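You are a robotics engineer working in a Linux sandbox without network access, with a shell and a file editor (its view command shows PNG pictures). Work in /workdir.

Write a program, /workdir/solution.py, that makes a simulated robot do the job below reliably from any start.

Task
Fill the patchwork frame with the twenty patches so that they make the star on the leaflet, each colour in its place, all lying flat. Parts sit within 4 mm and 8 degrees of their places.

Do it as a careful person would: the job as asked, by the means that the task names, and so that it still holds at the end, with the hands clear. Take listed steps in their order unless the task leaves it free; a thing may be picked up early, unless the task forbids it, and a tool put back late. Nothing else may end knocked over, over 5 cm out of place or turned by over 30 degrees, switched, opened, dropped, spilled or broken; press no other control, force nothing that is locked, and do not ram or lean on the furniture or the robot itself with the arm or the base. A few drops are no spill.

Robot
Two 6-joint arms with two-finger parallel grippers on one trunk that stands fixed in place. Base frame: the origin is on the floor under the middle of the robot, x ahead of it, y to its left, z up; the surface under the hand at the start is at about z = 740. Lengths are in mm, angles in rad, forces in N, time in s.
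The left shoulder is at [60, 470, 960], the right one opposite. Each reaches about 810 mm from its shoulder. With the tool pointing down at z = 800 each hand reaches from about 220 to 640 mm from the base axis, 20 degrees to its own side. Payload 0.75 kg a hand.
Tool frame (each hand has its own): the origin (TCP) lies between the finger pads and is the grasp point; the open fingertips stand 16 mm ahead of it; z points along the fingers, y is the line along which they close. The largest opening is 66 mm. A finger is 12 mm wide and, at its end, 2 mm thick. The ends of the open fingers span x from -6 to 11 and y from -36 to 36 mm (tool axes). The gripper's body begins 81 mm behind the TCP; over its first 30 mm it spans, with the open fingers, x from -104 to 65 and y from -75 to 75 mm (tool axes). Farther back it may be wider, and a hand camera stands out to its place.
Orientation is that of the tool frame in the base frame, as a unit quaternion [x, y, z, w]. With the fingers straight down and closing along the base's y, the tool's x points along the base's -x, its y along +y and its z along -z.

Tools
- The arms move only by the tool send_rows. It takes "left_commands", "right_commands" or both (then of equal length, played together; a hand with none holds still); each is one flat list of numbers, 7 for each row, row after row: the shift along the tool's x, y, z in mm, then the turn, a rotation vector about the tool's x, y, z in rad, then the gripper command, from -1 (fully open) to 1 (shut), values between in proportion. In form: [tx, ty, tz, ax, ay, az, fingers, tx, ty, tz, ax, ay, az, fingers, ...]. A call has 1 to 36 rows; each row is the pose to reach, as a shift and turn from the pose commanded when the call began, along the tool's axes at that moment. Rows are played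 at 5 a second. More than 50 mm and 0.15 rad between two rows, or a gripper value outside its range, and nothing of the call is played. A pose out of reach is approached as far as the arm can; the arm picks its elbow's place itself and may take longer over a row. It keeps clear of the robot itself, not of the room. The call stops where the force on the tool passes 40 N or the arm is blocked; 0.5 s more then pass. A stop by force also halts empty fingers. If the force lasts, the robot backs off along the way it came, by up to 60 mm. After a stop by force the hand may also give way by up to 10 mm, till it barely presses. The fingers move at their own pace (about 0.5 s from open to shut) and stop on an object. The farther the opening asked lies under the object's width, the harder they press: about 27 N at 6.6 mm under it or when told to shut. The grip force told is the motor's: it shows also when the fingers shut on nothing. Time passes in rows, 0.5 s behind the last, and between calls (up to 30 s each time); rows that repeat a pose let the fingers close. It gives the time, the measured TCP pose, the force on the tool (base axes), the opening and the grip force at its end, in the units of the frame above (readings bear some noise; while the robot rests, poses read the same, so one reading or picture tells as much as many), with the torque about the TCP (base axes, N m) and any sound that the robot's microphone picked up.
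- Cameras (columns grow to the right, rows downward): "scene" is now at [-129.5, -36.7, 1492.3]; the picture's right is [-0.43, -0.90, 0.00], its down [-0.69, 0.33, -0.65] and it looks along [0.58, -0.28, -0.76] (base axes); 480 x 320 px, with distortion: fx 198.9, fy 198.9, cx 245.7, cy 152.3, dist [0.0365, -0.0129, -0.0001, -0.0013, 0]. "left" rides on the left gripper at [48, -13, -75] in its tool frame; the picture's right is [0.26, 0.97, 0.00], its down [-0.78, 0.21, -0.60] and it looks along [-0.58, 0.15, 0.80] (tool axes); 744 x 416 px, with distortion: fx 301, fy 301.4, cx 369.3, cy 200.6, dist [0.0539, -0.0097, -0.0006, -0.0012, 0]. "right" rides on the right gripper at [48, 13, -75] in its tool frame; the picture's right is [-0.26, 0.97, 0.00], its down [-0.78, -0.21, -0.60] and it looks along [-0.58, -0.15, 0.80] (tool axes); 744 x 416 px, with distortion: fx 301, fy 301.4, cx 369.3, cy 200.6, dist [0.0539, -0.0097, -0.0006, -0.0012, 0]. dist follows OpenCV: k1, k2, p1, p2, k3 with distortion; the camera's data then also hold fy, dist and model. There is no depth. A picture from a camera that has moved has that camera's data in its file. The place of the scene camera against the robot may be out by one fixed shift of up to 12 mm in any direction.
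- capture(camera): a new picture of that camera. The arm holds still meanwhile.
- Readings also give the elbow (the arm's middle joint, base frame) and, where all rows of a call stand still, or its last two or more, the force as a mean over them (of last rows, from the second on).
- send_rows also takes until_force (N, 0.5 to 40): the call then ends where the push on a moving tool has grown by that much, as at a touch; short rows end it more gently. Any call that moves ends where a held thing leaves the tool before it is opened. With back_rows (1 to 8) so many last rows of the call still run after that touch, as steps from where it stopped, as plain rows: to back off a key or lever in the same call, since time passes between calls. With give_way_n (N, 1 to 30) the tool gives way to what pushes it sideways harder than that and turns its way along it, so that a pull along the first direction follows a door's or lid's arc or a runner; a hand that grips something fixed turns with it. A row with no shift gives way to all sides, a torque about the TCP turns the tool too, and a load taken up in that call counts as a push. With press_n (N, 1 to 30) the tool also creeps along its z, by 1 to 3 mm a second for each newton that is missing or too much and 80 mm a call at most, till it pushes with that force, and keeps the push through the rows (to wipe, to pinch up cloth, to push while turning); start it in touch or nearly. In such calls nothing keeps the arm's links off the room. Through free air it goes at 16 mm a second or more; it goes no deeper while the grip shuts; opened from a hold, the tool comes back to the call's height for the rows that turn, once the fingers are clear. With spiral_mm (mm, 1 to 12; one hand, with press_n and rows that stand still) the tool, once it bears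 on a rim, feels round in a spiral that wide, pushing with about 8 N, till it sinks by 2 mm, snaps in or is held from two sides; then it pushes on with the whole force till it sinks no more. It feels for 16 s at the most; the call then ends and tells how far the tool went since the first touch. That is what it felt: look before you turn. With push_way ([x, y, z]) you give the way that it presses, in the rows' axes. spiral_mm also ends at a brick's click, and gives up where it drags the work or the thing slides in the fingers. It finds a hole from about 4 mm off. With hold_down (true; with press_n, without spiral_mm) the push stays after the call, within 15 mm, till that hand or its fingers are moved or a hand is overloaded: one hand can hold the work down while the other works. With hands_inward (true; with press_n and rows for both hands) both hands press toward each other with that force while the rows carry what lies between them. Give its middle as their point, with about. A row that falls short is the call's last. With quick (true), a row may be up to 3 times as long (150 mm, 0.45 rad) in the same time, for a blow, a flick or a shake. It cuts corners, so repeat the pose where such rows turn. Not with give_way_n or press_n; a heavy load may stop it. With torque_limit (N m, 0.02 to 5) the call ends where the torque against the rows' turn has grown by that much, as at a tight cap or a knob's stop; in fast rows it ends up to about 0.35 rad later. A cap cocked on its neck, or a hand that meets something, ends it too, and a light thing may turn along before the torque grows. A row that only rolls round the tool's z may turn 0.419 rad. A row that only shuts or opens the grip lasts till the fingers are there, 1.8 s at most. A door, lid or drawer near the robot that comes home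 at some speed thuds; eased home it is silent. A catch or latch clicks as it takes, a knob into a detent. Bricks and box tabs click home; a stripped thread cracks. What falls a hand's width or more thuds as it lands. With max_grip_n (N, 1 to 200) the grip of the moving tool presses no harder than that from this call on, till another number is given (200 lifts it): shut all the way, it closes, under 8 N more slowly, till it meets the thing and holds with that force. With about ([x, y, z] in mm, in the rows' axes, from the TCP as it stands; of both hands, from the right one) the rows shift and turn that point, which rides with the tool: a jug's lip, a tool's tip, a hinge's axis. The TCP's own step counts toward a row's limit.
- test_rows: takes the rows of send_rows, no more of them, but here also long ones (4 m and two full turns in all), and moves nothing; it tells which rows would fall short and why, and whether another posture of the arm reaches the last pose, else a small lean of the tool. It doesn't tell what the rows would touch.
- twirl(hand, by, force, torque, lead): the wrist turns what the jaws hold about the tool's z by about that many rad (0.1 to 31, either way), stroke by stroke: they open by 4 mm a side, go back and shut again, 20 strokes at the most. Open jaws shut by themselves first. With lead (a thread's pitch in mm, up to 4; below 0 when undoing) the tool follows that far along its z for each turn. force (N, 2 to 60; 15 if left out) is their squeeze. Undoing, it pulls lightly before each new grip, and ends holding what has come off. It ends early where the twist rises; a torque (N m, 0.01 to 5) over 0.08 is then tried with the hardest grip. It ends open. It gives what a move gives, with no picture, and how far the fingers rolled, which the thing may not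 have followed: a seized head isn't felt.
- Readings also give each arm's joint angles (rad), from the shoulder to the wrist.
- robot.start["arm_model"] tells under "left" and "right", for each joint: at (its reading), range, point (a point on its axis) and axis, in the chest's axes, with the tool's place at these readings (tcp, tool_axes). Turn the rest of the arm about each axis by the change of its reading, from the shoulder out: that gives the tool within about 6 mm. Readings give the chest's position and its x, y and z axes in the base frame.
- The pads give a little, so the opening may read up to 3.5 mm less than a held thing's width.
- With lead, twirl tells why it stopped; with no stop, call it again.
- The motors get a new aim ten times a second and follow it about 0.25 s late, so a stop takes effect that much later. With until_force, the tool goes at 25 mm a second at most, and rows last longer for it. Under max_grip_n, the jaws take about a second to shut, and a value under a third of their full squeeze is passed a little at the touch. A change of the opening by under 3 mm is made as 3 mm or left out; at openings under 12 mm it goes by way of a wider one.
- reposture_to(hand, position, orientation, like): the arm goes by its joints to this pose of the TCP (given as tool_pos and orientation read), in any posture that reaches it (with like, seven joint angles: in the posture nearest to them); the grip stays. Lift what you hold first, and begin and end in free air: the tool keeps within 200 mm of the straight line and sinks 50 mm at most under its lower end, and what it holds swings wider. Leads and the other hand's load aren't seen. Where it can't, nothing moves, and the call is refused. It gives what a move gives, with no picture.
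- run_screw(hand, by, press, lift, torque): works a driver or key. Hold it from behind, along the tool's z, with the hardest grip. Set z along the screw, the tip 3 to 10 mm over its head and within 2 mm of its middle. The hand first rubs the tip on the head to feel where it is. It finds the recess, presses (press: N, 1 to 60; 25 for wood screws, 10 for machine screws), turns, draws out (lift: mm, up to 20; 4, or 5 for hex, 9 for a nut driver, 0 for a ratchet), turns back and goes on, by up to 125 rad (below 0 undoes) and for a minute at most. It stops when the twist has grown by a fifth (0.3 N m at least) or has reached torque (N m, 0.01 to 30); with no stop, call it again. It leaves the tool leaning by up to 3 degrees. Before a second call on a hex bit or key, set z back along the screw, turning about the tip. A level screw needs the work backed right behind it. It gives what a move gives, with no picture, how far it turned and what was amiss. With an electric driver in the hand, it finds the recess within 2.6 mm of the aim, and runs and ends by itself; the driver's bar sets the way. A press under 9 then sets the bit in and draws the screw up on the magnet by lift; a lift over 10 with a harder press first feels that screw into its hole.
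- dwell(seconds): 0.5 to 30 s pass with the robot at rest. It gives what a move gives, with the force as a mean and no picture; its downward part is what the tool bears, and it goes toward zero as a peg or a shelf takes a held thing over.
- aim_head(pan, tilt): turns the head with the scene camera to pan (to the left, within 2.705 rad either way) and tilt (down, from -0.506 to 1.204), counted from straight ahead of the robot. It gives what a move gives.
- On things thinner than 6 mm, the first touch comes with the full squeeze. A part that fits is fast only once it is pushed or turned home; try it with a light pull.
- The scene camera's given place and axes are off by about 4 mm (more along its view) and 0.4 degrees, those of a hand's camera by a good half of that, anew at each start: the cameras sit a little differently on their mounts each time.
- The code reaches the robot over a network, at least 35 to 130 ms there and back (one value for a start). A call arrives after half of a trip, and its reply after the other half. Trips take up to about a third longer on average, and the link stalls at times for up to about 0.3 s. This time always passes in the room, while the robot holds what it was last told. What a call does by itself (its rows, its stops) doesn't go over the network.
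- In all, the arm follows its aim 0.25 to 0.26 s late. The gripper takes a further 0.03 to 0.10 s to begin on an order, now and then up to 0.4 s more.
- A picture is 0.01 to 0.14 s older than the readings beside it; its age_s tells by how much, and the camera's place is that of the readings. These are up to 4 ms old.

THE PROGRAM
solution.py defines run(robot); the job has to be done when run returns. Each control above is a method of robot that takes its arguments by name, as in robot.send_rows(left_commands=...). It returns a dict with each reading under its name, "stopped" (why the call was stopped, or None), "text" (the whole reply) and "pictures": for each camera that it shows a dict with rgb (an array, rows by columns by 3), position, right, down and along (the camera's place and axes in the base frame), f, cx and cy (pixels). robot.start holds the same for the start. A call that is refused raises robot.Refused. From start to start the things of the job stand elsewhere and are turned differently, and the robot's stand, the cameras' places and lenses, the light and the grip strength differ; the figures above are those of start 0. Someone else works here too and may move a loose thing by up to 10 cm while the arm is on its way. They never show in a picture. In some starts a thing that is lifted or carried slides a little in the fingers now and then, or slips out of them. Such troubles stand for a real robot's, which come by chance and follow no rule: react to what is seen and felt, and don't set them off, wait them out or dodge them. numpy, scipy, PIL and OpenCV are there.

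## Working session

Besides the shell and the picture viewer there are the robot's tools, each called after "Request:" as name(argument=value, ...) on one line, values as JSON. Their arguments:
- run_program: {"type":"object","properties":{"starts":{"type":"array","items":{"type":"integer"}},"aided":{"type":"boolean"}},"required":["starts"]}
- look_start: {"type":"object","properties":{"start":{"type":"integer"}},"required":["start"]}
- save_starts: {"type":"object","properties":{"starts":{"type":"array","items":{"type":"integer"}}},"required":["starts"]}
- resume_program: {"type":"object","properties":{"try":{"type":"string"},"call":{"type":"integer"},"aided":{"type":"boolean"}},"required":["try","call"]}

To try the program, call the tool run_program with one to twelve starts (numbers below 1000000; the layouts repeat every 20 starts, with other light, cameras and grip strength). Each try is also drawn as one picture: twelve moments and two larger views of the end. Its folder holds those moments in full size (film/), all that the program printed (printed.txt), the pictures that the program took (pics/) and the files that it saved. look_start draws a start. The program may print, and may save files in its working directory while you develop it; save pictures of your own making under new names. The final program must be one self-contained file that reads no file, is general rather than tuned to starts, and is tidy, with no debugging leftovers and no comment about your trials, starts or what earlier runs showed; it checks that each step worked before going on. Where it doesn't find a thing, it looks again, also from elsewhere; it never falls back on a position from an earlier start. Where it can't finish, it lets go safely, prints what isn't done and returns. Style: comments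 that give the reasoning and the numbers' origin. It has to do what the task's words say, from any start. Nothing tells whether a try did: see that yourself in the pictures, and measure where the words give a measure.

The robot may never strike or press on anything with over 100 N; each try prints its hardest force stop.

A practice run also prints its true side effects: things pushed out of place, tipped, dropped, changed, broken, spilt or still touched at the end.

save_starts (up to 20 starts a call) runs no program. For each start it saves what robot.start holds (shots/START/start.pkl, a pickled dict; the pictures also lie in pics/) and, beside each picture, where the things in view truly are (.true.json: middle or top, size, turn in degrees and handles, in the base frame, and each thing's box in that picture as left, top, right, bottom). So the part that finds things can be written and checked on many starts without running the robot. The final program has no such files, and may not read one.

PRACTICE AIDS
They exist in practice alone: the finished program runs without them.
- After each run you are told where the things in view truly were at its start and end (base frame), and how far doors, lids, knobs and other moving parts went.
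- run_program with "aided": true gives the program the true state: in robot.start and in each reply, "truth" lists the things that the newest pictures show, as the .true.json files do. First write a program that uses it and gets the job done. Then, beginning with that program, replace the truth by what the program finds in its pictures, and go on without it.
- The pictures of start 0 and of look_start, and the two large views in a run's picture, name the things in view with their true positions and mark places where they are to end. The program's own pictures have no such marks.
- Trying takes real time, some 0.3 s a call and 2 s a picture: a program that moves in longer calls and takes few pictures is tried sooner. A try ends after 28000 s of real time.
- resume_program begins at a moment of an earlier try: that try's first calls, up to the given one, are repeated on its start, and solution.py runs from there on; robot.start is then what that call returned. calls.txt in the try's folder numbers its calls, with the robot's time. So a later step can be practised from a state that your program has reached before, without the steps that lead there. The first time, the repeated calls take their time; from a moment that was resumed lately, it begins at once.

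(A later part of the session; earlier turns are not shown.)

```bash
cd /workdir; cat src/a_arm.py
```

```text
import itertools

import cv2
import numpy as np
from scipy.ndimage import gaussian_filter1d
from scipy.optimize import least_squares
from scipy.spatial import ConvexHull
from scipy.spatial.distance import pdist
from scipy.spatial.transform import Rotation


# ----------------------------------------------------------------------------
# Geometry
# ----------------------------------------------------------------------------

def turn_about(axis, angle):
    """Rotation matrices about x, y or z (axis 0, 1, 2) for any array of angles."""
    angle = np.asarray(angle, float)
    i, j = (axis + 1) % 3, (axis + 2) % 3
    m = np.zeros(angle.shape + (3, 3))
    m[..., axis, axis] = 1
    m[..., i, i] = m[..., j, j] = np.cos(angle)
    m[..., j, i] = np.sin(angle)
    m[..., i, j] = -np.sin(angle)
    return m


def rz(angle):
    return turn_about(2, angle)


def ry(angle):
    return turn_about(1, angle)


def exp_rot(vector):
    return Rotation.from_rotvec(vector).as_matrix()


def log_rot(matrix):
    return Rotation.from_matrix(matrix).as_rotvec()


def apply(matrix, vector):
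    return np.einsum("...ij,...j->...i", matrix, np.asarray(vector, float))


def wrap(angle, period=2 * np.pi):
    return (angle + period / 2) % period - period / 2


def pose(rotation=np.eye(3), position=(0, 0, 0)):
    m = np.eye(4)
    m[:3, :3] = rotation
    m[:3, 3] = position
    return m


def inverse(m):
    return pose(m[:3, :3].T, -m[:3, :3].T @ m[:3, 3])


def carry(m, points):
    return np.asarray(points, float) @ m[:3, :3].T + m[:3, 3]


def flat_pose(x, y, z, yaw):
    return pose(rz(yaw), (x, y, z))


def levelled(m, z):
    return flat_pose(m[0, 3], m[1, 3], z, yaw_of(m))


def raised(m, by):
    return pose(position=(0, 0, by)) @ m


def yaw_of(m):
    return np.arctan2(m[1, 0] - m[0, 1], m[0, 0] + m[1, 1])


def tool_axes(yaw, lean):
    """Tool pointing down, closing line level. The camera looks towards `yaw`;
    a positive lean swings the fingers towards the camera's side, which puts the
    camera on top."""
    return rz(yaw) @ ry(np.pi + np.asarray(lean, float))


def yaw_and_lean(axes):
    yaw = np.arctan2(-axes[0, 1], axes[1, 1])
    along = rz(-yaw) @ axes[:, 2]
    return yaw, np.arctan2(-along[0], -along[2])


# ----------------------------------------------------------------------------
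# One arm: kinematics and motion
# ----------------------------------------------------------------------------

JOINTS = [0, 1, 3, 4, 5, 6]      # the third of the seven listed joints is fixed
FULL_OPENING = 66.0
# Half width of each joint's friction band without load (rad), from steps to and fro.
FRICTION = np.array([4.5, 2.1, 2.8, 2.5, 2.9, 5.2]) * 1e-3
# Hand cameras in the tool frame, as the robot reports them (position, rotation vector).
MOUNT = {"right": ([47.6, 12.7, -74.8], [-0.447, -0.583, 1.760]),
         "left": ([47.7, -12.4, -74.6], [-0.5445, -0.419, 1.265])}
# Corners of the gripper's bracket, camera housing and finger rail (mm, tool frame).
HAND_OUTLINE = np.array([(x, side * y, z) for side in (-1, 1) for x, y, z in (
    (-104, 25, -92), (-110, 25, -112), (65, 35, -65), (65, 35, -110), (20, 75, -65), (-20, 75, -65),
    (8, 5, 16), (0, 45, -200))], float)
# The trunk's foot, which the robot won't let the hand meet: its front and top (mm), mapped with test_rows.
BODY_FRONT, BODY_TOP = 180.0, 930.0


def droop(q):
    """How far the shoulder and the elbow rest below their aim under the arm's weight (rad):
    it goes with how far the upper arm and the forearm stand out. Their friction grows by half of it."""
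    upper, fore = np.sin(q[1]), np.sin(q[1] + q[2])
    return np.array([0, 13.7 * upper + 13.3 * fore, 10 * fore, 0, 0, 0]) * 1e-3


def hand_corners(position, axes):
    return position[..., None, :] + HAND_OUTLINE @ np.swapaxes(axes, -1, -2)


class Stopped(Exception):
    """A move ended early, on a force or an obstacle."""


class Arm:
    """Joint angles here are in a common sign convention for both arms. `q` is
    what the motors read; the links truly stand at q + offset, on a base that is
    shifted and tilted by `stand`."""

    def __init__(self, robot, side):
        self.robot, self.side = robot, side
        self._take_model(robot.start)
        self.given_mount = pose(exp_rot(MOUNT[side][1]), MOUNT[side][0])
        self.offset, self.stand = np.zeros(6), np.eye(4)
        self.mount = self.given_mount.copy()
        self._read(robot.start)
        self.opening = FULL_OPENING
        self.friction, self.weight = FRICTION.copy(), 1.0
        self.doubt = np.diag(np.r_[np.zeros(6), np.full(6, 1e-3), 0.15] ** 2)
        self._resync()

    def _take_model(self, start):
        """Unwind the given model to its zero pose, where the arm stands straight
        up with axes z, y, y, z, y, z, and read the link lengths off it."""
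        model = start["arm_model"][self.side]
        points, axes = np.array(model["point"])[JOINTS], np.array(model["axis"])[JOINTS]
        m, straight, self.sign = np.eye(4), [], np.ones(6)
        for i, angle in enumerate(np.array(model["at"])[JOINTS]):
            straight.append(carry(m, points[i]))
            self.sign[i] = np.sign((m[:3, :3] @ axes[i])[[2, 1, 1, 2, 1, 2][i]])
            r = exp_rot(-angle * axes[i] / np.linalg.norm(axes[i]))
            m = m @ pose(r, points[i] - r @ points[i])
        self.shoulder = straight[1] + start["chest position"]
        self.upper = (straight[2] - straight[1]) * [1, 0, 1]
        self.fore = straight[4][2] - straight[2][2]
        self.hand = carry(m, model["tcp"])[2] - straight[4][2]
        self.limits = np.sort(np.array(model["range"])[JOINTS] * self.sign[:, None], axis=1)

    def forward(self, q):
        q = np.asarray(q, float)
        upper = rz(q[..., 0]) @ ry(q[..., 1])
        fore = upper @ ry(q[..., 2])
        axes = fore @ rz(q[..., 3]) @ ry(q[..., 4]) @ rz(q[..., 5])
        m = np.zeros(q.shape[:-1] + (4, 4))
        m[..., :3, :3] = axes
        m[..., :3, 3] = (self.shoulder + upper @ self.upper + fore[..., 2] * self.fore
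                         + axes[..., 2] * self.hand)
        m[..., 3, 3] = 1
        return m

    def solve(self, position, axes):
        """Elbow-up motor angles for any array of tool poses, and the elbow's bend."""
        position, axes = carry(inverse(self.stand), position), self.stand[:3, :3].T @ axes
        wrist = position - axes[..., 2] * self.hand - self.shoulder
        out, up = np.hypot(wrist[..., 0], wrist[..., 1]), wrist[..., 2]
        a, b, d = np.linalg.norm(self.upper), self.fore, np.hypot(out, up)
        crank = np.arctan2(self.upper[0], self.upper[2])
        bend = np.arccos(np.clip((d * d - a * a - b * b) / (2 * a * b), -1, 1))
        q1 = np.arctan2(wrist[..., 1], wrist[..., 0])
        q2 = np.arctan2(out, up) - np.arctan2(b * np.sin(bend), a + b * np.cos(bend)) - crank
        q3 = bend + crank
        m = np.swapaxes(rz(q1) @ ry(q2 + q3), -1, -2) @ axes
        q = np.stack([q1, q2, q3, np.arctan2(m[..., 1, 2], m[..., 0, 2]),
                      np.arccos(np.clip(m[..., 2, 2], -1, 1)),
                      np.arctan2(m[..., 2, 1], -m[..., 2, 0])], axis=-1) - self.offset
        return q, bend

    def within_reach(self, position, axes, slack=1.0):
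        """3 to 5 degrees inside the limits, to leave room for friction and small corrections,
        with the elbow bent by 20 degrees or more and the wrist off its singular line."""
        q, bend = self.solve(position, axes)
        margin = slack * np.array([0.05, 0.05, 0.05, 0.05, 0.05, 0.1])
        inside = (q > self.limits[:, 0] + margin) & (q < self.limits[:, 1] - margin)
        return (inside.all(axis=-1) & (bend > 0.25 + 0.13 * slack) & (q[..., 4] > 0.4) & (np.abs(q[..., 3]) < 1.4)
                & (self.body_room(q) > 8 * slack))

    def body_room(self, q):
        """How far the hand stays in front of the trunk's foot; the robot goes by the motor angles."""
        tool = self.forward(q)
        corners = hand_corners(tool[..., :3, 3], tool[..., :3, :3])
        return (corners[..., 0] - BODY_FRONT + 3 * np.maximum(corners[..., 2] - BODY_TOP, 0)).min(axis=-1)

    def jacobian(self, q, point=(0, 0, 0)):
        """Shift of a point of the tool and turn of the tool, per joint."""
        h = 1e-5
        m = self.forward(np.vstack([q, q + h * np.eye(6)]))
        p = m[:, :3, :3] @ np.asarray(point, float) + m[:, :3, 3]
        return np.hstack([p[1:] - p[0], log_rot(m[1:, :3, :3] @ m[0, :3, :3].T)]).T / h

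    def match(self, q, tool, turn_sigma):
        """The angles are told to 1 mrad only (0.5 mm at the hand), poses more
        finely: adjust q to a pose that was told."""
        now = self.forward(q)
        weight = 1 / np.array([0.05] * 3 + [turn_sigma] * 3)
        miss = np.r_[tool[:3, 3] - now[:3, 3], log_rot(tool[:3, :3] @ now[:3, :3].T)] * weight
        j = self.jacobian(q) * weight[:, None]
        return q + np.linalg.solve(j.T @ j + np.eye(6) / 2e-3 ** 2, j.T @ miss)

    def _read(self, reply):
        told = pose(Rotation.from_quat(reply[self.side + "_orientation"]).as_matrix(),
                    reply[self.side + "_tool_pos"])
        q = np.array(reply[self.side + "_joint angles"])[JOINTS] * self.sign
        self.q = self.match(q, told, 1e-3)
        self.width = reply[self.side + "_width"]

    def _resync(self):
        """The robot's commanded pose is not told; after a stop it is about where
        the arm stands."""
        self.commanded = self.q - self.weight * droop(self.q)
        self.doubt[:6], self.doubt[:, :6] = 0, 0
        self.doubt[:6, :6] = np.diag(np.repeat([2, 4e-3], 3) ** 2)

    def tool_at(self, q):
        return self.stand @ self.forward(q + self.offset)

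    @property
    def tool(self):
        return self.tool_at(self.q)

    def _play(self, aims, opening=None, **options):
        """Command a list of joint angles, one a row; steps too long for a row are split."""
        self.opening = self.opening if opening is None else opening
        path = [self.commanded]
        for aim in aims:
            step = inverse(self.forward(path[-1])) @ self.forward(aim)
            parts = max(np.linalg.norm(step[:3, 3]) / 46, np.linalg.norm(log_rot(step[:3, :3])) / 0.14)
            path += list(np.linspace(path[-1], aim, int(parts) + 2)[1:])
        poses, first = self.forward(path), 1
        while first < len(path):
            # Rows are relative to the call's start: keep each call under half a turn.
            origin, rows = inverse(self.forward(self.commanded)), []
            for i in range(first, min(first + 36, len(path))):
                step = origin @ poses[i]
                turn = log_rot(step[:3, :3])
                if rows and np.linalg.norm(turn) > 2.8:
                    break
                rows += [*step[:3, 3], *turn, 1 - 2 * self.opening / FULL_OPENING]
            first += len(rows) // 7
            reply = self.robot.send_rows(**{self.side + "_commands": [float(v) for v in rows]}, **options)
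            self._read(reply)
            self.commanded = path[first - 1]
            if reply["stopped"] or any("out of reach" in key for key in reply):
                self._resync()
                raise Stopped(reply["stopped"] or "out of reach")

    def _aim(self, q, way):
        """What to command for joints that are to stop at q, arriving from the given sides."""
        load = self.weight * droop(q)
        return q - load + way * (self.friction + load / 2)

    def _learn(self, target, way):
        """Where the joints have stopped tells, through a Kalman filter, the error of the pose that
        is taken to be commanded, the friction of each joint and the weight of the arm."""
        tool = self.forward(target)
        lever = np.cross(np.eye(3), tool[:3, 3] - self.shoulder).T
        per_shift = np.linalg.inv(self.jacobian(target))
        per_error = per_shift @ np.block([[np.eye(3), lever], [np.zeros((3, 3)), np.eye(3)]])
        slopes = np.c_[per_error, -np.diag(way), droop(target) * (1 - way / 2)][way != 0]
        # Each move ends off by about 0.6 mm and 1.3 mrad at the tool, and 1.6 mrad in each joint.
        scatter = per_shift[way != 0] * np.repeat([0.6, 1.3e-3], 3)
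        spread = slopes @ self.doubt @ slopes.T + scatter @ scatter.T + 1.6e-3 ** 2 * np.eye(len(slopes))
        miss = (self.q - target)[way != 0]
        # A miss beyond five standard deviations means that the hand has touched something.
        if len(miss) and miss @ np.linalg.solve(spread, miss) < 25:
            gain = self.doubt @ slopes.T @ np.linalg.inv(spread)
            error, friction, weight = np.split(gain @ miss, [6, 12])
            self.doubt -= gain @ slopes @ self.doubt
            self.commanded = self.commanded + per_error @ error
            self.friction += friction
            self.weight += weight[0]

    def drive(self, path, opening=None):
        """Follow motor angles. Each joint is led by its friction; at the end the
        command returns to the middle of the band, so that nothing creeps on."""
        path = np.vstack([self.q, path])
        steps = np.diff(path, axis=0)
        way, aims = np.zeros(6), []
        for target, step in zip(path[1:], steps):
            way = np.where(np.abs(step) > 1e-4, np.sign(step), way)
            aims.append(self._aim(target, way))
        self._play(aims + [aims[-1]] * 2 + [self._aim(path[-1], 0)], opening)
        # Only joints that have gone some way, without turning back, have surely reached the band's edge.
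        lately = np.abs(path[-1] - path[max(0, len(path) - 5)])
        self._learn(path[-1], way * (lately > 0.02) * (lately >= 0.8 * np.abs(steps[-4:]).sum(axis=0)))

    def _cylinder(self, tool):
        """Radius and bearing from the shoulder, height, spin of the hand against
        that bearing, and lean. Paths straight in these never wind the last joint
        past its end."""
        out = tool[:3, 3] - self.shoulder
        bearing = np.arctan2(out[1], out[0])
        yaw, lean = yaw_and_lean(tool[:3, :3])
        roll = self.solve(tool[:3, 3], tool[:3, :3])[0][5] + self.offset[5]
        return np.array([np.hypot(out[0], out[1]), bearing, tool[2, 3],
                         -roll + wrap(yaw - bearing + roll), lean])

    def _from_cylinder(self, c):
        position = np.stack([self.shoulder[0] + c[:, 0] * np.cos(c[:, 1]),
                             self.shoulder[1] + c[:, 0] * np.sin(c[:, 1]), c[:, 2]], axis=1)
        return position, tool_axes(c[:, 1] + c[:, 3], c[:, 4])

    def too_far(self, position, axes):
        """Where a path has to be drawn in towards the shoulder."""
        q, bend = self.solve(position, axes)
        return (bend < 0.27) | (q[:, 1] > self.limits[1, 1] - 0.02)

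    def route(self, stops, start=None, stride=36.0):
        """Motor angles along a path through tool poses, at most `stride` mm and
        0.11 rad a row, slower at the end."""
        start = self.tool if start is None else start
        path = []
        for a, b in zip([start] + stops[:-1], stops):
            ca, cb = self._cylinder(a), self._cylinder(b)
            c = ca + np.linspace(0, 1, 200)[:, None] * (cb - ca)
            for _ in range(60):
                position, axes = self._from_cylinder(c)
                too_far = self.too_far(position, axes)
                if not too_far.any():
                    break
                c[too_far, 0] -= 3
            # The little that yaw and lean do not describe is blended in along the way.
            rest = [log_rot(m[:3, :3] @ r.T) for m, r in ((a, axes[0]), (b, axes[-1]))]
            axes = exp_rot(rest[0] + np.linspace(0, 1, 200)[:, None] * (rest[1] - rest[0])) @ axes
            # A hand that turns near the trunk swings out to pass it.
            room = self.body_room(self.solve(position, axes)[0])
            position[:, 0] += np.maximum(min(room[0], room[-1], 15) - room, 0)
            turns = np.linalg.norm(log_rot(axes[1:] @ np.swapaxes(axes[:-1], 1, 2)), axis=1)
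            length = np.r_[0, np.cumsum(np.maximum(
                np.linalg.norm(np.diff(position, axis=0), axis=1) / stride, turns / 0.11))]
            marks = np.linspace(0, length[-1], int(length[-1]) + 2)[1:]
            if b is stops[-1] and length[-1] > 0.3:
                marks = np.insert(marks, -1, marks[-1] - 0.25 * marks[0])
            picks = np.minimum(np.searchsorted(length, marks - 1e-9), 199)
            path += list(self.solve(position[picks], axes[picks])[0])
        return np.clip(path, self.limits[:, 0] + 0.025, self.limits[:, 1] - 0.025)

    def travel(self, *stops, opening=None, stride=36.0):
        self.drive(self.route(list(stops), stride=stride), opening)

    def nudge(self, target, point, hold_height=False, stride=4.0):
        """Bring a point of the tool to its place at `target` with few joints. The
        shoulder's pitch gives the height and the wrist the rest: the wrist's
        friction band is 1 mm at the fingertips against 3 mm for the big joints,
        and 1 mm sideways costs only a quarter degree of lean."""
        now = self.tool
        miss = np.r_[carry(target, point) - carry(now, point), log_rot(target[:3, :3] @ now[:3, :3].T)]
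        j = self.jacobian(self.q + self.offset, point)
        rows, joints = ([0, 1, 5], [3, 4, 5]) if hold_height else ([0, 1, 2, 5], [1, 3, 4, 5])
        step = np.zeros(6)
        step[joints] = np.linalg.solve(j[np.ix_(rows, joints)], miss[rows])
        if np.linalg.norm((miss - j @ step)[3:5]) > 0.017:
            step = np.linalg.solve(j, miss)
        step[np.abs(step) < [4e-4, 4e-4, 4e-4, 5e-4, 5e-4, 3e-3]] = 0
        count = int(max(np.linalg.norm(miss[:3]) / stride, np.abs(step).max() / 0.06)) + 1
        path = self.q + np.linspace(0, 1, count + 1)[1:, None] * step
        self.drive(np.clip(path, self.limits[:, 0] + 0.015, self.limits[:, 1] - 0.015))

    def settle(self, target, point, across, height):
        """Nudge until the readings put the point within the tolerances. They widen with each
        try: every nudge is a new throw, and the last one should not be a bad one."""
        for ease in np.arange(1, 3, 0.2):
            now = self.tool
            miss = np.abs(carry(target, point) - carry(now, point)) / ease
            twist = abs(log_rot(target[:3, :3] @ now[:3, :3].T)[2]) / ease
            if np.hypot(*miss[:2]) < across and miss[2] < height and twist < 0.02 * across:
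                return
            self.nudge(target, point, hold_height=miss[2] < height)

    def fingers(self, opening, rows=3, **options):
        self._play([self.commanded] * rows, opening, **options)
```

```bash
cd /workdir; cat src/d_hand.py src/e_plan.py
```

```text
# ----------------------------------------------------------------------------
# An arm with its camera
# ----------------------------------------------------------------------------

class Hand(Arm):
    def __init__(self, robot, side):
        super().__init__(robot, side)
        self.table, self.whites = None, []
        self.calibrated = self.parked = False
        self.lens = Picture(robot.start["pictures"][side])
        self.lens.hide_fingers(self.mount, FULL_OPENING, 8)

    def look(self):
        picture = Picture(self.robot.capture(camera=self.side)["pictures"][self.side])
        # The picture's own camera place is the reading at the moment it was taken.
        self.q = self.match(self.q, picture.place @ inverse(self.given_mount), 1e-3)
        picture.place = self.tool @ self.mount
        picture.hide_fingers(self.mount, self.width, 3 if self.calibrated else 14)
        # The views from high up, before calibration, show enough of the table to tell its white.
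        if not self.calibrated:
            self.whites.append(picture.table_white(self.tool[:2, 3], 300))
        picture.balance(np.median(self.whites, axis=0))
        return picture

    def park(self):
        """Folded up in front of its own shoulder, out of the other arm's way."""
        if not self.parked:
            self.travel(raised(self.tool, max(0, 850 - self.tool[2, 3])),
                        pose(tool_axes(0, 0), [self.shoulder[0] + 250, 1.1 * self.shoulder[1], 950]))
        self.parked = True

    def room(self, position, axes):
        """How far the whole hand stays in front of the leaflet."""
        return self.table.room(hand_corners(position, axes)).min(axis=-1)

    def too_far(self, position, axes):
        too_far = super().too_far(position, axes)
        if self.table:
            room = self.room(position, axes)
            too_far |= room < min(room[0], room[-1], 15) - 1
        return too_far

    def viewpoints(self, heights):
        """A spread of safe tool poses above the table to choose views from."""
        stands = np.array(list(itertools.product(
            np.arange(250, 660, 45), np.arange(-640, 420, 45), heights,
            np.radians(np.arange(-150, 151, 30)), (-0.3, 0, 0.3))))
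        position, axes = stands[:, :3], tool_axes(stands[:, 3], stands[:, 4])
        free = self.within_reach(position, axes, slack=2) & (self.room(position, axes) > 30)
        poses = np.tile(np.eye(4), (free.sum(), 1, 1))
        poses[:, :3, :3], poses[:, :3, 3] = axes[free], position[free]
        return poses[::len(poses) // 2500 + 1]

    def sees(self, poses, points, farthest, border=0):
        """For each tool pose and point: would the point show, at least `border` pixels
        from the fingers and the picture's edge, and no more than 50 degrees aslant?"""
        cameras = poses @ self.mount
        rays = (points[None] - cameras[:, None, :3, 3]).astype(np.float32)
        seen = rays @ cameras[:, :3, :3].astype(np.float32)
        pixels = seen[..., :2] / np.maximum(seen[..., 2:], 1) * self.lens.focal + self.lens.centre
        room = cv2.distanceTransform(np.pad(self.lens.clear, 1).astype(np.uint8), cv2.DIST_L2, 3)[1:-1, 1:-1]
        distance = np.linalg.norm(rays, axis=-1)
        return (sample(room, pixels) > border) & (distance < farthest) & (-rays[..., 2] > 0.64 * distance)

    def in_order(self, poses):
        """Nearest first, by the joints' travel."""
        left = dict(enumerate(self.solve(poses[:, :3, 3], poses[:, :3, :3])[0]))
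        q, order = self.q, []
        while left:
            order.append(min(left, key=lambda i: np.abs((left[i] - q) * [3, 3, 3, 1, 1, 1]).max()))
            q = left.pop(order[-1])
        return poses[order]

    def calibration_views(self, frame, count):
        """Poses that show the frame well and differ as much as possible in every joint."""
        poses = self.viewpoints((800, 840, 880))
        marks = carry(frame, ground_grid((-90, 91), (-90, 91), 22.5, 0).reshape(-1, 3))
        shown = self.sees(poses, marks, 330).mean(axis=1)
        poses = poses[shown >= min(0.6, np.sort(shown)[-8 * count])]
        q = self.solve(poses[:, :3, 3], poses[:, :3, :3])[0] * [2, 2, 2, 2, 1.5, 0.7]
        picks = [np.linalg.norm(q - q.mean(axis=0), axis=1).argmin()]
        while len(picks) < count:
            picks.append(np.linalg.norm(q[:, None] - q[picks], axis=-1).min(axis=1).argmax())
        return self.in_order(poses[picks])

    def covering_views(self, points, farthest, most):
        """Few poses that between them show as many of the points as can be seen."""
        poses = self.viewpoints((830, 860, 900))
        shown = self.sees(poses, points, farthest, border=45)
        unseen, picks = shown.any(axis=0), []
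        while unseen.any() and len(picks) < most:
            picks.append((shown & unseen).sum(axis=1).argmax())
            unseen &= ~shown[picks[-1]]
        return self.in_order(poses[picks])


class Sighting:
    """A thing's pose in a camera's frame, with the motor angles at that moment."""

    # What constant joint offsets leave unexplained: 0.3 mm and 1.5 mrad.
    UNEXPLAINED = np.diag(np.array([0.3] * 3 + [1.5e-3] * 3) ** 2)

    def __init__(self, hand, picture, fit, kind=None):
        self.hand, self.q, self.kind = hand, hand.q.copy(), kind
        self.seen = inverse(picture.place) @ fit.place
        self.whiten = np.linalg.inv(np.linalg.cholesky(fit.covariance + self.UNEXPLAINED))
        self.doubt = np.trace(fit.covariance[:3, :3]) / fit.share ** 4

    def turn(self, angle):
        self.seen = self.seen @ pose(rz(angle))
        self.whiten = self.whiten @ np.kron(np.eye(2), rz(angle))

    def place(self):
        return self.hand.tool_at(self.q) @ self.hand.mount @ self.seen


def calibrate(hands, groups, heights):
    """Find each arm's joint offsets, its stand and its camera's mounting, together with the places
    of the things that were sighted. Each group holds the sightings of one thing, which lies flat
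    at about the height given. Returns the places."""
    sightings = [sighting for group in groups for sighting in group]
    thing = np.repeat(np.arange(len(groups)), [len(group) for group in groups])
    owner = np.array([hands.index(sighting.hand) for sighting in sightings])
    q, seen, whiten = (np.array([getattr(sighting, name) for sighting in sightings])
                       for name in ("q", "seen", "whiten"))
    guess = np.array([(*group[0].place()[:2, 3], z, yaw_of(group[0].place())) for group, z in zip(groups, heights)])
    # The task's figures: tool off by 2 to 6 degrees, cameras by about 2.5 mm and 0.25 degrees.
    # A base that is bolted on may be off by 1.5 mm and half a degree.
    sigma = np.r_[np.tile(np.repeat([0.03, 0.05, 2.5, 0.005, 1.5, 0.008], 3), len(hands)),
                  np.tile([50, 50, 0.4, 0.3], len(groups))]
    split = 18 * len(hands)

    def unpack(x):
        x = x * sigma
        for hand, own in zip(hands, x[:split].reshape(-1, 18)):
            base = pose(position=hand.shoulder)
            hand.offset, hand.mount = own[:6], moved_by(hand.given_mount, own[6:12])
            hand.stand = moved_by(base, own[12:]) @ inverse(base)
        return guess + x[split:].reshape(-1, 4)

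    def misses(x):
        places, found = unpack(x)[thing], np.empty_like(seen)
        for i, hand in enumerate(hands):
            found[owner == i] = hand.tool_at(q[owner == i]) @ hand.mount @ seen[owner == i]
        back = np.swapaxes(found[:, :3, :3], 1, 2)
        return apply(whiten, np.c_[apply(back, places[:, :3] - found[:, :3, 3]), log_rot(back @ rz(places[:, 3]))])

    x = np.zeros(len(sigma))
    x[:split] = np.concatenate([np.r_[hand.offset, np.zeros(12)] for hand in hands]) / sigma[:split]
    # The robust loss lets a wrong sighting, or a patch that lies lower than a tray, stand apart.
    for loss in ("soft_l1", "cauchy"):
        x = least_squares(lambda x: np.r_[misses(x).ravel(), x], x, loss=loss, f_scale=2, ftol=1e-4, max_nfev=30).x
    return [flat_pose(*place) for place in unpack(x)]


def group_sightings(sightings):
    """Sightings of the same patch, the surest first. No two knobs stand closer than 28 mm."""
    groups = []
    for sighting in sorted(sightings, key=lambda sighting: sighting.doubt):
        place = sighting.place()
        near = [group for group in groups if np.linalg.norm((group[0].place() - place)[:2, 3]) < 25]
        if not near:
            groups.append([sighting])
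        for group in near:
            turn = yaw_of(group[0].place()) - yaw_of(place)
            if group[0].kind is sighting.kind and abs(wrap(turn, sighting.kind.period)) < 0.25:
                # A square looks the same at every quarter turn; name the same one in all sightings.
                sighting.turn(turn - wrap(turn, sighting.kind.period))
                group.append(sighting)
                break
    return groups
# ----------------------------------------------------------------------------
# The star, and how to get a patch to its cell
# ----------------------------------------------------------------------------

# The leaflet's steps, in their order.
STEPS = ((GREEN,), (CREAM,), (PINK, BLUE), (YELLOW, RED))


class Cell:
    """A patch's place in the frame. It is laid a little outward of it, at `packed`: that
    gathers the frame's play in the middle and leaves the last squares 2 mm all round."""

    def __init__(self, kind, place, packed):
        self.kind, self.place, self.packed = kind, place, packed


def star():
    """The leaflet's star is the same at every quarter turn, but for yellow and red taking turns
    in the middle. A right triangle's inscribed circle has a radius of 0.293 of a short side."""
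    small, large = 0.293 * CELL, 0.293 * CELL * np.sqrt(2)
    cells = []
    for quarter in range(4):
        turn = pose(rz(quarter * np.pi / 2))
        for kind, x, y, yaw, (dx, dy) in (
                (GREEN, 1.5 * CELL, 1.5 * CELL, 0, (0.7, 0.7)),
                (CREAM, 2 * CELL - large, 0, 0, (0.7, 0)),
                (BLUE, CELL + small, CELL - small, -np.pi / 2, (1.3, 0.5)),
                (PINK, CELL + small, small - CELL, 0, (1.3, -0.5)),
                ((YELLOW, RED)[quarter % 2], CELL / 2, CELL / 2, 0, (0.7, 0.7))):
            cells.append(Cell(kind, turn @ flat_pose(x, y, 0, yaw), turn @ flat_pose(x + dx, y + dy, 0, yaw)))
    return cells


def deviation(kind, place, wanted):
    """Distance (mm) and turn (rad) between two poses of a patch."""
    return np.linalg.norm((place - wanted)[:2, 3]), abs(wrap(yaw_of(place) - yaw_of(wanted), kind.period))


def widest_way_in(corners, others):
    """The shift of a patch's outline, in the frame's coordinates, that keeps it farthest from the
    rim and from other outlines, and that distance. More than 3.5 mm isn't sought."""
    shifts = ground_grid((-10, 10.1), (-10, 10.1), 0.25, 0).reshape(-1, 3)[:, :2]
    gap = INNER - np.abs(corners + shifts[:, None]).max(axis=(1, 2))
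    for other in others:
        # Two convex outlines are as far apart as along the best of their sides' normals.
        sides = np.vstack([np.roll(outline, 1, axis=0) - outline for outline in (corners, other)])
        normals = np.vstack([sides, -sides])[:, ::-1] * [1, -1]
        normals /= np.linalg.norm(normals, axis=1, keepdims=True)
        apart = (other @ normals.T).min(axis=0) - (corners @ normals.T).max(axis=0)
        gap = np.minimum(gap, (apart - shifts @ normals.T).max(axis=1))
    best = (np.minimum(gap, 3.5) - 0.05 * np.linalg.norm(shifts, axis=1)).argmax()
    return shifts[best], gap[best]


# The pads hold the knob here (tool frame): 4 mm behind the fingertips, in the middle of their width.
GRIP_POINT = np.array([2.5, 0, 12.0])
# A patch is carried with its underside here, 16 mm over the knobs in the frame.
CARRY_Z = 785.0
# Leaning the tool adds up to 120 mm of reach; at 35 degrees its bracket is 13 mm over the knobs.
LEANS = np.radians([-15, -8, 0, 8, 15, 20, 25, 30, 35])
YAWS = np.radians(np.arange(0, 360, 7.5))
# What an extra put-down costs, against 1 for a lean of 26 degrees or a joint near its limit.
REGRIP_COST = 3.0


def grip_pose(yaw, lean):
    """The tool in a patch's frame, with the fingertips' lower corner 1.2 mm over its face."""
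    axes = tool_axes(yaw, lean)
    height = FACE + 1.2 + 4.3 * np.cos(lean) + 5 * abs(np.sin(lean))
    return pose(axes, np.array([0, 0, height]) - axes @ GRIP_POINT)


GRIPS = np.array([[grip_pose(yaw, lean) for yaw in YAWS] for lean in LEANS])


def grip_costs(hands, places):
    """How awkward each grip is on a patch at each place, by place, hand, lean and yaw;
    infinite where the hand can't get there or lift it from there."""
    tools = np.asarray(places)[:, None, None] @ GRIPS
    position, axes = tools[..., :3, 3], tools[..., :3, :3]
    costs = []
    for hand in hands:
        q, bend = hand.solve(position, axes)
        room = hand.room(position, axes)
        to_limit = np.minimum(q - hand.limits[:, 0], hand.limits[:, 1] - q).min(axis=-1)
        cost = ((LEANS[:, None] / 0.45) ** 2 + ramp(bend, 0.8, 0.4) + ramp(to_limit, 0.25, 0.05)
                + ramp(q[..., 4], 0.8, 0.4) + ramp(np.abs(q[..., 3]), 0.5, 1.4) + ramp(room, 40, 10))
        possible = (room > 10) & hand.within_reach(position, axes) & hand.within_reach(position + [0, 0, 45], axes)
        costs.append(np.where(possible, cost, np.inf).astype(np.float32))
    return np.stack(costs, axis=1)


def free_spots(table, frame, patches, kind):
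    """Where a patch can be put down for a new grip: poses by spot and turn, and which of
    them lie flat on a tray or the bare table, 10 mm from everything else."""
    depth = table.tray_depth(table.grid)
    free = ((depth > 8) | ((depth < -4) & table.bare)) & ~table.taken & (table.room(table.grid) > 0)
    free &= np.abs(carry(inverse(frame), table.grid)[..., :2]).max(axis=-1) > OUTER
    free = free.astype(np.uint8)
    for patch in patches:
        fill_hull(free, table.cell_of(patch.kind.corners(patch.place)), 0)
    distance = cv2.distanceTransform(free, cv2.DIST_L2, 3) * table.STEP
    middles = ground_grid((230, 600), (-520, 320), 20, 0).reshape(-1, 3)
    middles = middles[sample(distance, table.cell_of(middles)) > 26]
    places = np.array([[flat_pose(x, y, z, yaw) for yaw in YAWS]
                       for (x, y, _), z in zip(middles, map(table.level, middles))]).reshape(-1, len(YAWS), 4, 4)
    corners = kind.corners(places)
    outline = np.concatenate([corners, (corners + np.roll(corners, 1, axis=2)) / 2], axis=2)
    return places, sample(distance, table.cell_of(outline)).min(axis=-1) > 10 + table.STEP


class Move:
    """One hand takes a patch with one grip and carries it to a place: in a cell, or else on a free spot."""

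    def __init__(self, cost, hand, patch, grip, place, cell):
        self.cost, self.hand, self.patch, self.grip, self.place, self.cell = cost, hand, patch, grip, place, cell


def cheapest_move(hands, patch, places, cells, finish, failed_yaws):
    """`finish` is what it costs to let go at each place with each grip, and all that follows.
    Grips like those that have just failed cost more."""
    total = finish + grip_costs(hands, [patch.place])
    total += sum(ramp(np.abs(wrap(YAWS - yaw)), 0.8, 0.3) for yaw in failed_yaws)
    at, hand, lean, yaw = np.unravel_index(total.argmin(), total.shape)
    return Move(total.min(), hands[hand], patch, GRIPS[lean, yaw], places[at], cells[at])


def spot_costs(hands, spots, free, finish):
    """What it costs to put a patch down on each spot with each grip and to get it from there to
    where `finish` says, through a second spot if need be."""
    # Turning the patch on its spot only shifts the grips round.
    turned = (np.arange(len(YAWS))[:, None] + np.arange(len(YAWS))) % len(YAWS)
    costs = np.moveaxis(grip_costs(hands, spots[:, 0])[..., turned], 3, 1)[free] + REGRIP_COST / 2
    for _ in range(2):
        through = costs + (costs + finish).min(axis=(1, 2, 3), keepdims=True)
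        finish = np.minimum(finish, through.min(axis=0))
    return through
```

```bash
cd /workdir; cat src/c_patch.py; sed -n '/^class Table/,$p' src/b_vision.py
```

```text
# ----------------------------------------------------------------------------
# The patches
# ----------------------------------------------------------------------------

# Measured in the hand cameras' pictures (mm). A patch is a padded plate, half a millimetre smaller
# all round than its cell, with a barrel-shaped knob on the centre of its inscribed circle. Its
# origin is under the knob. Its face is FACE high; the rounded edge looks like a sharp one at THICK.
THICK, FACE, TALL = 10.2, 12.0, 21.0
KNOB = Solid([(radius * np.cos(angle), radius * np.sin(angle), z) for angle in np.arange(16) * np.pi / 8
              for radius, z in ((5.4, THICK), (6.5, 17.7), (5.3, TALL))])
TIP = 1 + np.sqrt(2)     # from the inscribed circle's touching point to a 45 degree corner, in radii
SQUARE = 19.4 * np.array([(1, 1), (-1, 1), (-1, -1), (1, -1)])
SMALL = 11.1 * np.array([(-1, -1), (TIP, -1), (-1, TIP)])
LARGE = 15.9 * np.array([(1, -TIP), (1, TIP), (1 - TIP, 0)])
# The middles of the pink spots that are printed on each cream patch.
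SPOTS = np.array([(x, y, FACE) for x, y in ((-15.2, 4.9), (-14.3, -1.5), (-4.4, -9.0), (2.2, 21.6), (3.3, -16.1),
                                            (9.6, -3.9), (10.2, -19.2), (10.7, 27.6), (11.4, 13.6))])
# The same for the clearest of the white dots on the pink and the blue ones.
DOTS = np.array([(x, y, FACE) for x, y in ((-9.0, 2.6), (-8.5, 12.2), (-5.0, -9.5), (-3.2, 15.8), (1.5, 11.0),
                                           (2.9, -7.6), (7.8, -8.1), (13.2, -5.0), (17.0, -8.6))])
TOP_EDGE, FOOT_EDGE, KNOB_EDGE = 0, 1, 2


class Kind:
    """Patches of one colour. `tint` is their redness and blueness, `spread` how far its hue
    may stray (rad). Cream has next to no tint and is told by its spots."""

    def __init__(self, name, shape, tint=None, spread=None, spots=None):
        self.name, self.shape, self.tint, self.spread, self.spots = name, shape, tint, spread, spots
        self.body = Solid([(x, y, z) for x, y in shape for z in (0, THICK)])
        self.period = np.pi / 2 if shape is SQUARE else 2 * np.pi

    def corners(self, place):
        return self.shape @ place[..., :2, :2].swapaxes(-1, -2) + place[..., None, :2, 3]

    def strength(self, redness, blueness):
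        """How much of the tint there is, 1 being all of it."""
        return (redness * self.tint[0] + blueness * self.tint[1]) / np.dot(self.tint, self.tint)

    def likeness(self, picture):
        if self not in picture.likeness:
            picture.likeness[self] = self._likeness(picture)
        return picture.likeness[self]

    def _likeness(self, picture):
        if self.tint is None:
            return picture.pale() * ramp(picture.blueness - picture.redness, -0.02, -0.1)
        hue = wrap(np.arctan2(picture.blueness, picture.redness) - np.arctan2(self.tint[1], self.tint[0]))
        return (ramp(self.strength(picture.redness, picture.blueness), 0.25, 0.55)
                * ramp(np.abs(hue), self.spread, 0.6 * self.spread))


# Red's hue lies 0.33 rad from pink's and wood's 0.45 from yellow's; green and blue have no rival.
GREEN = Kind("green", SQUARE, (-0.52, -0.39), 0.6)
CREAM = Kind("cream", LARGE, spots=SPOTS)
PINK = Kind("pink", SMALL, (0.46, 0.22), 0.3, DOTS)
BLUE = Kind("blue", SMALL, (-0.27, 0.46), 0.7, DOTS)
YELLOW = Kind("yellow", SQUARE, (0.16, -1.15), 0.33)
RED = Kind("red", SQUARE, (1.1, 0.08), 0.3)
KINDS = (GREEN, CREAM, PINK, BLUE, YELLOW, RED)


def spottiness(image, per_mm):
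    """High on spots of 3 to 4 mm that stand out from their surroundings."""
    return cv2.GaussianBlur(image, (0, 0), 1.0 * per_mm) - cv2.GaussianBlur(image, (0, 0), 2.2 * per_mm)


def find_spots(picture, kind, place, reach, solids):
    """The printed spots as pairs of edge points, one across and one down. They look alike, so
    the whole pattern is slid to where it fits best before each is sought on its own."""
    points = carry(place, kind.spots)
    per_mm = picture.focal[0] / np.linalg.norm(place[:3, 3] - picture.place[:3, 3])
    around = points[:, None] + 1.5 * np.array([(1, 0, 0), (-1, 0, 0), (0, 1, 0), (0, -1, 0)])
    looked = ((sample(picture.clear, picture.pixels(around)) > 0.99).all(axis=1)
              & in_sight(picture, around.reshape(-1, 3), solids).reshape(-1, 4).all(axis=1))
    spotty = spottiness(picture.redness if kind is CREAM else picture.whiteness, per_mm)
    square = ground_grid((-1, 1.01), (-1, 1.01), 0.05, 0).reshape(-1, 3)[:, :2]
    liking = 1 - 0.1 * (square ** 2).sum(axis=1)
    at = picture.pixels(points)[:, None]
    at += reach * square[(looked @ sample(spotty, at + reach * square) * liking).argmax()]
    # Each has a window of its own, too small to hold the next one as well.
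    windows = at + 0.4 * pdist(kind.spots).min() * per_mm * square
    response = sample(spotty, windows)
    best = response.argmax(axis=1)
    good = looked & (response.max(axis=1) > 0.02) & (np.abs(square[best]).max(axis=1) < 0.99)
    found = windows[np.arange(len(points)), best]
    return (np.repeat(kind.spots[good], 2, axis=0), np.repeat(found[good], 2, axis=0),
            np.tile(np.eye(2), (good.sum(), 1)), np.full(2 * good.sum(), 3.0), 2 * 3.0 * looked.sum())


def find_outline(picture, kind, layers, place, reach, solids):
    """Edge points of a patch's outline, and of its knob's outline against the patch."""
    segments = [(a + 0.08 * (b - a), b + 0.08 * (a - b), out, TOP_EDGE if a[2] else FOOT_EDGE)
                for a, b, out in kind.body.outline(picture, place) if a[2] == b[2]]
    if kind is not CREAM:
        # The patch's colour lies outside the knob's outline.
        segments += [(a, b, -out, KNOB_EDGE) for a, b, out in KNOB.outline(picture, place)]
    edges, eye = Edges(segments, 2.0), picture.place[:3, 3]
    at, normal, offsets, strips = edges.profiles(picture, place, reach)
    profiles = sample(layers, strips).mean(axis=2)
    response, sharp = step_response(profiles[..., :3], profiles[..., 3])
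    if kind is not CREAM:
        # Shadows beside a patch have no tint, so its edge is where the tint ends. The sides darken
        # towards their foot, which takes the logarithm to tell.
        top, foot = ((edges.kind == edge)[:, None] for edge in (TOP_EDGE, FOOT_EDGE))
        colours = np.where(foot[..., None], np.log(profiles[..., :3] + 0.02), profiles[..., :3])
        tint = kind.strength(colours[..., 0] - colours[..., 1], colours[..., 2] - colours[..., 1])
        sharp = np.where(top | foot, -gaussian_filter1d(tint, 2, axis=1, order=1), sharp)
        response = np.where(foot, ramp(sharp, 0.01, 0.08), response * (sharp > 0))
    usable = picture.usable(strips)
    offset, strength = strongest(response * usable, sharp, offsets, reach)
    inward = carry(place, edges.points - 2 * edges.outward / np.linalg.norm(edges.outward, axis=1)[:, None])
    looked = usable[:, len(offsets) // 2] & in_sight(picture, carry(place, edges.points), solids) & np.where(
        edges.kind == KNOB_EDGE, kind.body.blocks(place, eye, 2 * inward - eye),
        in_sight(picture, inward, [(KNOB, place)]))
    if kind is CREAM:
        # It has the colour of the frame's floor, so an edge that doesn't show tells nothing;
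        # and where it lies on something, its foot is lost in the shade.
        looked &= (strength > 0.4) & ((edges.kind == TOP_EDGE) | (place[2, 3] > FLOOR_Z + 25))
    good = looked & (strength > 0.25)
    weight = np.array([1.0, 0.3, 0.5])[edges.kind] * (1 if kind.spots is None else 0.4)
    return edges.points[good], (at + offset[:, None] * normal)[good], normal[good], weight[good], weight[looked].sum()


def fit_patch(picture, kind, prior, sigma, reaches, solids=()):
    layers = np.dstack([picture.colour, kind.likeness(picture)])

    def measure(place, reach):
        outline = find_outline(picture, kind, layers, place, reach, solids)
        if kind.spots is None:
            return outline
        spots = find_spots(picture, kind, place, reach, [(KNOB, place), *solids])
        return *map(np.concatenate, zip(outline[:-1], spots[:-1])), outline[-1] + spots[-1]

    return fit_edges(picture, prior, sigma, measure, reaches)


def track_patch(picture, kind, prior, sigma, solids):
    """The best fit near a pose. A fit finds its way from about 3 mm off, so unless the first
    one is clearly right, others start from all round, as far out as `sigma` suggests."""
    best = fit_patch(picture, kind, prior, sigma, (8, 5, 3), solids)
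    if 0 < best.share < 0.8 or sigma[0] > 2 and best.share < 0.8:
        for angle in np.arange(6) * np.pi / 3:
            start = prior @ flat_pose(*min(1.5 * sigma[0], 5) * np.array([np.cos(angle), np.sin(angle)]), 0, 0)
            fit = fit_patch(picture, kind, start, sigma, (10, 6, 4, 3), solids)
            best = max(best, fit, key=lambda fit: fit.share ** 2 * fit.hits)
    return best


def search_patches(picture, kind, middle, radius):
    """Rough poses of all that looks like a patch of this kind within a square of the table.
    Wherever its colour gathers, its expected look is tried at every turn, in a view from above."""
    step, half = 1.25, 48.0
    top = TRAY_Z + THICK
    grid = ground_grid(middle[0] + np.array([-1, 1]) * (radius + 80), middle[1] + np.array([-1, 1]) * (radius + 80),
                       step, top)
    pixels, eye = picture.pixels(grid), picture.place[:3, 3]
    clear = sample(picture.clear, pixels)
    if kind.tint is None:
        spotty = spottiness(sample(picture.redness, pixels), 1 / step)
        like = ramp(spotty, 0.008, 0.04) * cv2.erode(sample(picture.pale(), pixels) * clear, disc(1))
        support = like
    else:
        like = cv2.morphologyEx(sample(kind.likeness(picture), pixels) * clear, cv2.MORPH_CLOSE, disc(2))
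        support = like - 0.25 * clear
    gathered = cv2.GaussianBlur(like, (0, 0), (11 if kind.tint is None else 8) / step)
    seeds = ((gathered == cv2.dilate(gathered, disc(8))) & (gathered > (0.015 if kind.tint is None else 0.2))
             & (np.abs(grid[..., :2] - middle).max(axis=-1) < radius)
             & (np.linalg.norm(grid - eye, axis=-1) < min(330, (eye[2] - top) / 0.55)))
    size, span, places = int(2 * half / step), int((half + 24) / step), []
    for i, j in np.argwhere(seeds):
        window = np.s_[i - span:i + span, j - span:j + span]

        def drawn(corners):
            shadow = eye + (corners - eye) * (top - eye[2]) / (corners[:, 2:] - eye[2])
            image = np.zeros((size, size), np.float32)
            fill_hull(image, (shadow - grid[i, j] + half)[:, 1::-1] / step, 1)
            return image

        best = (-np.inf, None)
        for yaw in np.arange(0, kind.period, np.radians(5 if kind.tint is None else 10)):
            place = flat_pose(*grid[i, j, :2], TRAY_Z, yaw)
            body, knob = drawn(carry(place, kind.body.corners)), drawn(carry(place, KNOB.corners))
            if kind.tint is None:
                wanted = sum(drawn(spot + KNOB.corners * [0.25, 0.25, 0]) for spot in carry(place, SPOTS)) * (1 - knob)
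                unwanted = body * (1 - wanted) * (1 - knob)
            else:
                wanted = body * (1 - knob)
                unwanted = np.maximum(cv2.dilate(body, disc(4)) - body, knob)
            score = cv2.matchTemplate(support[window], wanted / wanted.sum(), cv2.TM_CCORR)
            score -= cv2.matchTemplate(like[window], unwanted / unwanted.sum(), cv2.TM_CCORR)
            at = np.unravel_index(score.argmax(), score.shape)
            if score[at] > best[0]:
                best = score[at], flat_pose(*grid[window][at][:2] + half, TRAY_Z, yaw)
        # Patches score 0.3 to 0.7, cloth and the leaflet's print mostly under 0.2.
        if best[0] > 0.2:
            places.append(best[1])
    return places


def is_sure(kind, fit, held=False):
    """Enough of the patch agrees with the fit: 4 spots or 40 mm of its outline, or half of
    that where the fingers cover it."""
    share, hits = (0.7, 8) if kind is CREAM else (0.6, 20)
    return fit.share > share and fit.hits >= hits / (1 + held)


class Patch:
    def __init__(self, kind, place):
        self.kind, self.place = kind, place

    def distance(self, place):
        return np.linalg.norm(self.place[:2, 3] - place[:2, 3])


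def solids_of(patches):
    return [(solid, patch.place) for patch in patches for solid in (patch.kind.body, KNOB)]
class Table:
    """Where the trays lie, where the top is bare, and from which x on the leaflet is in the way."""

    STEP = 5.0
    FAR = 780.0      # beyond any reach

    def __init__(self, picture, frame):
        self.grid = ground_grid((100, 1000), (-900, 700), self.STEP, TABLE_Z)
        pixels = picture.pixels(self.grid)
        light, warmth = sample(picture.light, pixels), sample(picture.redness - picture.blueness, pixels)
        near_frame = np.abs(carry(inverse(frame), self.grid)[..., :2]).max(axis=-1) < OUTER + 15
        self.trays = self._find_trays(light, frame)
        self.bare = (light > 0.75) & ~near_frame
        self.taken = np.zeros_like(self.bare)
        middle = np.mean([tray[1, 3] for tray in self.trays] or [frame[1, 3]])
        self.fence = self._find_leaflet(
            (warmth > 0.12) & (light > 0.3) & ~near_frame & (self.tray_depth(self.grid) < -5)
            & (self.grid[..., 0] > frame[0, 3]) & (np.abs(self.grid[..., 1] - middle) < 320))

    def _find_leaflet(self, warm):
        """Its pictures are warm-coloured areas larger than any patch. Seen on the table's plane they
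        begin at its foot, behind a white border of 20 mm; paler pictures add up to 170 mm at a side."""
        _, labels, stats, _ = cv2.connectedComponentsWithStats(warm.astype(np.uint8))
        x, y, _ = self.grid[warm & (stats[labels, cv2.CC_STAT_AREA] * self.STEP ** 2 > 4500)].T
        strips = self.grid[0, :, 1]
        if not len(x):
            return np.full(len(strips), self.FAR)
        foot, slope = max(((x - slope * (y - y.mean())).min(), slope) for slope in np.arange(-0.3, 0.31, 0.02))
        beside = np.maximum(y.min() - strips, strips - y.max()) > 170
        return np.where(beside, self.FAR, foot - 20 + slope * (strips - y.mean()))

    def _find_trays(self, light, frame):
        """One on each side of the frame: a rectangle whose four sides are all darker within than without."""
        local = ground_grid((-200, 201), (-200, 201), self.STEP, 0)
        found = {}
        for yaw in np.radians(np.arange(-16, 17, 1.0)):
            turned, score = (local @ rz(yaw))[..., :2], 0
            for axis, sign in itertools.product((0, 1), (-1, 1)):
                out = sign * turned[..., axis] - TRAY_HALF[axis]
                side = out * np.exp(-(out / 9) ** 2) * (np.abs(turned[..., 1 - axis]) < TRAY_HALF[1 - axis] - 10)
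                contrast = cv2.filter2D(light, -1, 2 * side / np.abs(side).sum())
                score = score + np.sqrt(np.maximum(contrast, 0))
            for sign in (-1, 1):
                beside = (np.abs(self.grid[..., :2] - frame[:2, 3] - [0, sign * 260]) < [200, 150]).all(axis=-1)
                at = np.unravel_index(np.where(beside, score, 0).argmax(), score.shape)
                if score[at] > found.get(sign, (0.8,))[0]:
                    found[sign] = score[at], flat_pose(*self.grid[at][:2], TRAY_Z, yaw)
        return [tray for _, tray in found.values()]

    def tray_depth(self, points):
        """How far points lie inside a tray's outline; negative outside."""
        return np.max([(TRAY_HALF - np.abs(carry(inverse(tray), points)[..., :2])).min(axis=-1)
                       for tray in self.trays] or [np.full(np.shape(points)[:-1], -1e3)], axis=0)

    def level(self, point):
        return TRAY_Z if self.tray_depth(point) > 0 else TABLE_Z

    def cell_of(self, points):
        """Column and row in the grid, as `sample` takes them."""
        return (np.asarray(points)[..., 1::-1] - self.grid[0, 0, 1::-1]) / self.STEP

    def make_room(self, place):
        """Where a patch lies, the leaflet doesn't stand."""
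        beside = np.abs(self.grid[0, :, 1] - place[1, 3]) < 50
        self.fence[beside] = np.maximum(self.fence[beside], place[0, 3] + 30)

    def keep_off(self, place):
        """Something may lie there that isn't known as a patch."""
        self.taken |= np.linalg.norm(self.grid[..., :2] - place[:2, 3], axis=-1) < 35

    def room(self, points):
        """How far points lie in front of the leaflet."""
        strip = np.clip(self.cell_of(points)[..., 0], 0, len(self.fence) - 1).astype(int)
        return self.fence[strip] + LEAFLET_LEAN * (points[..., 2] - TABLE_Z) - points[..., 0]
```

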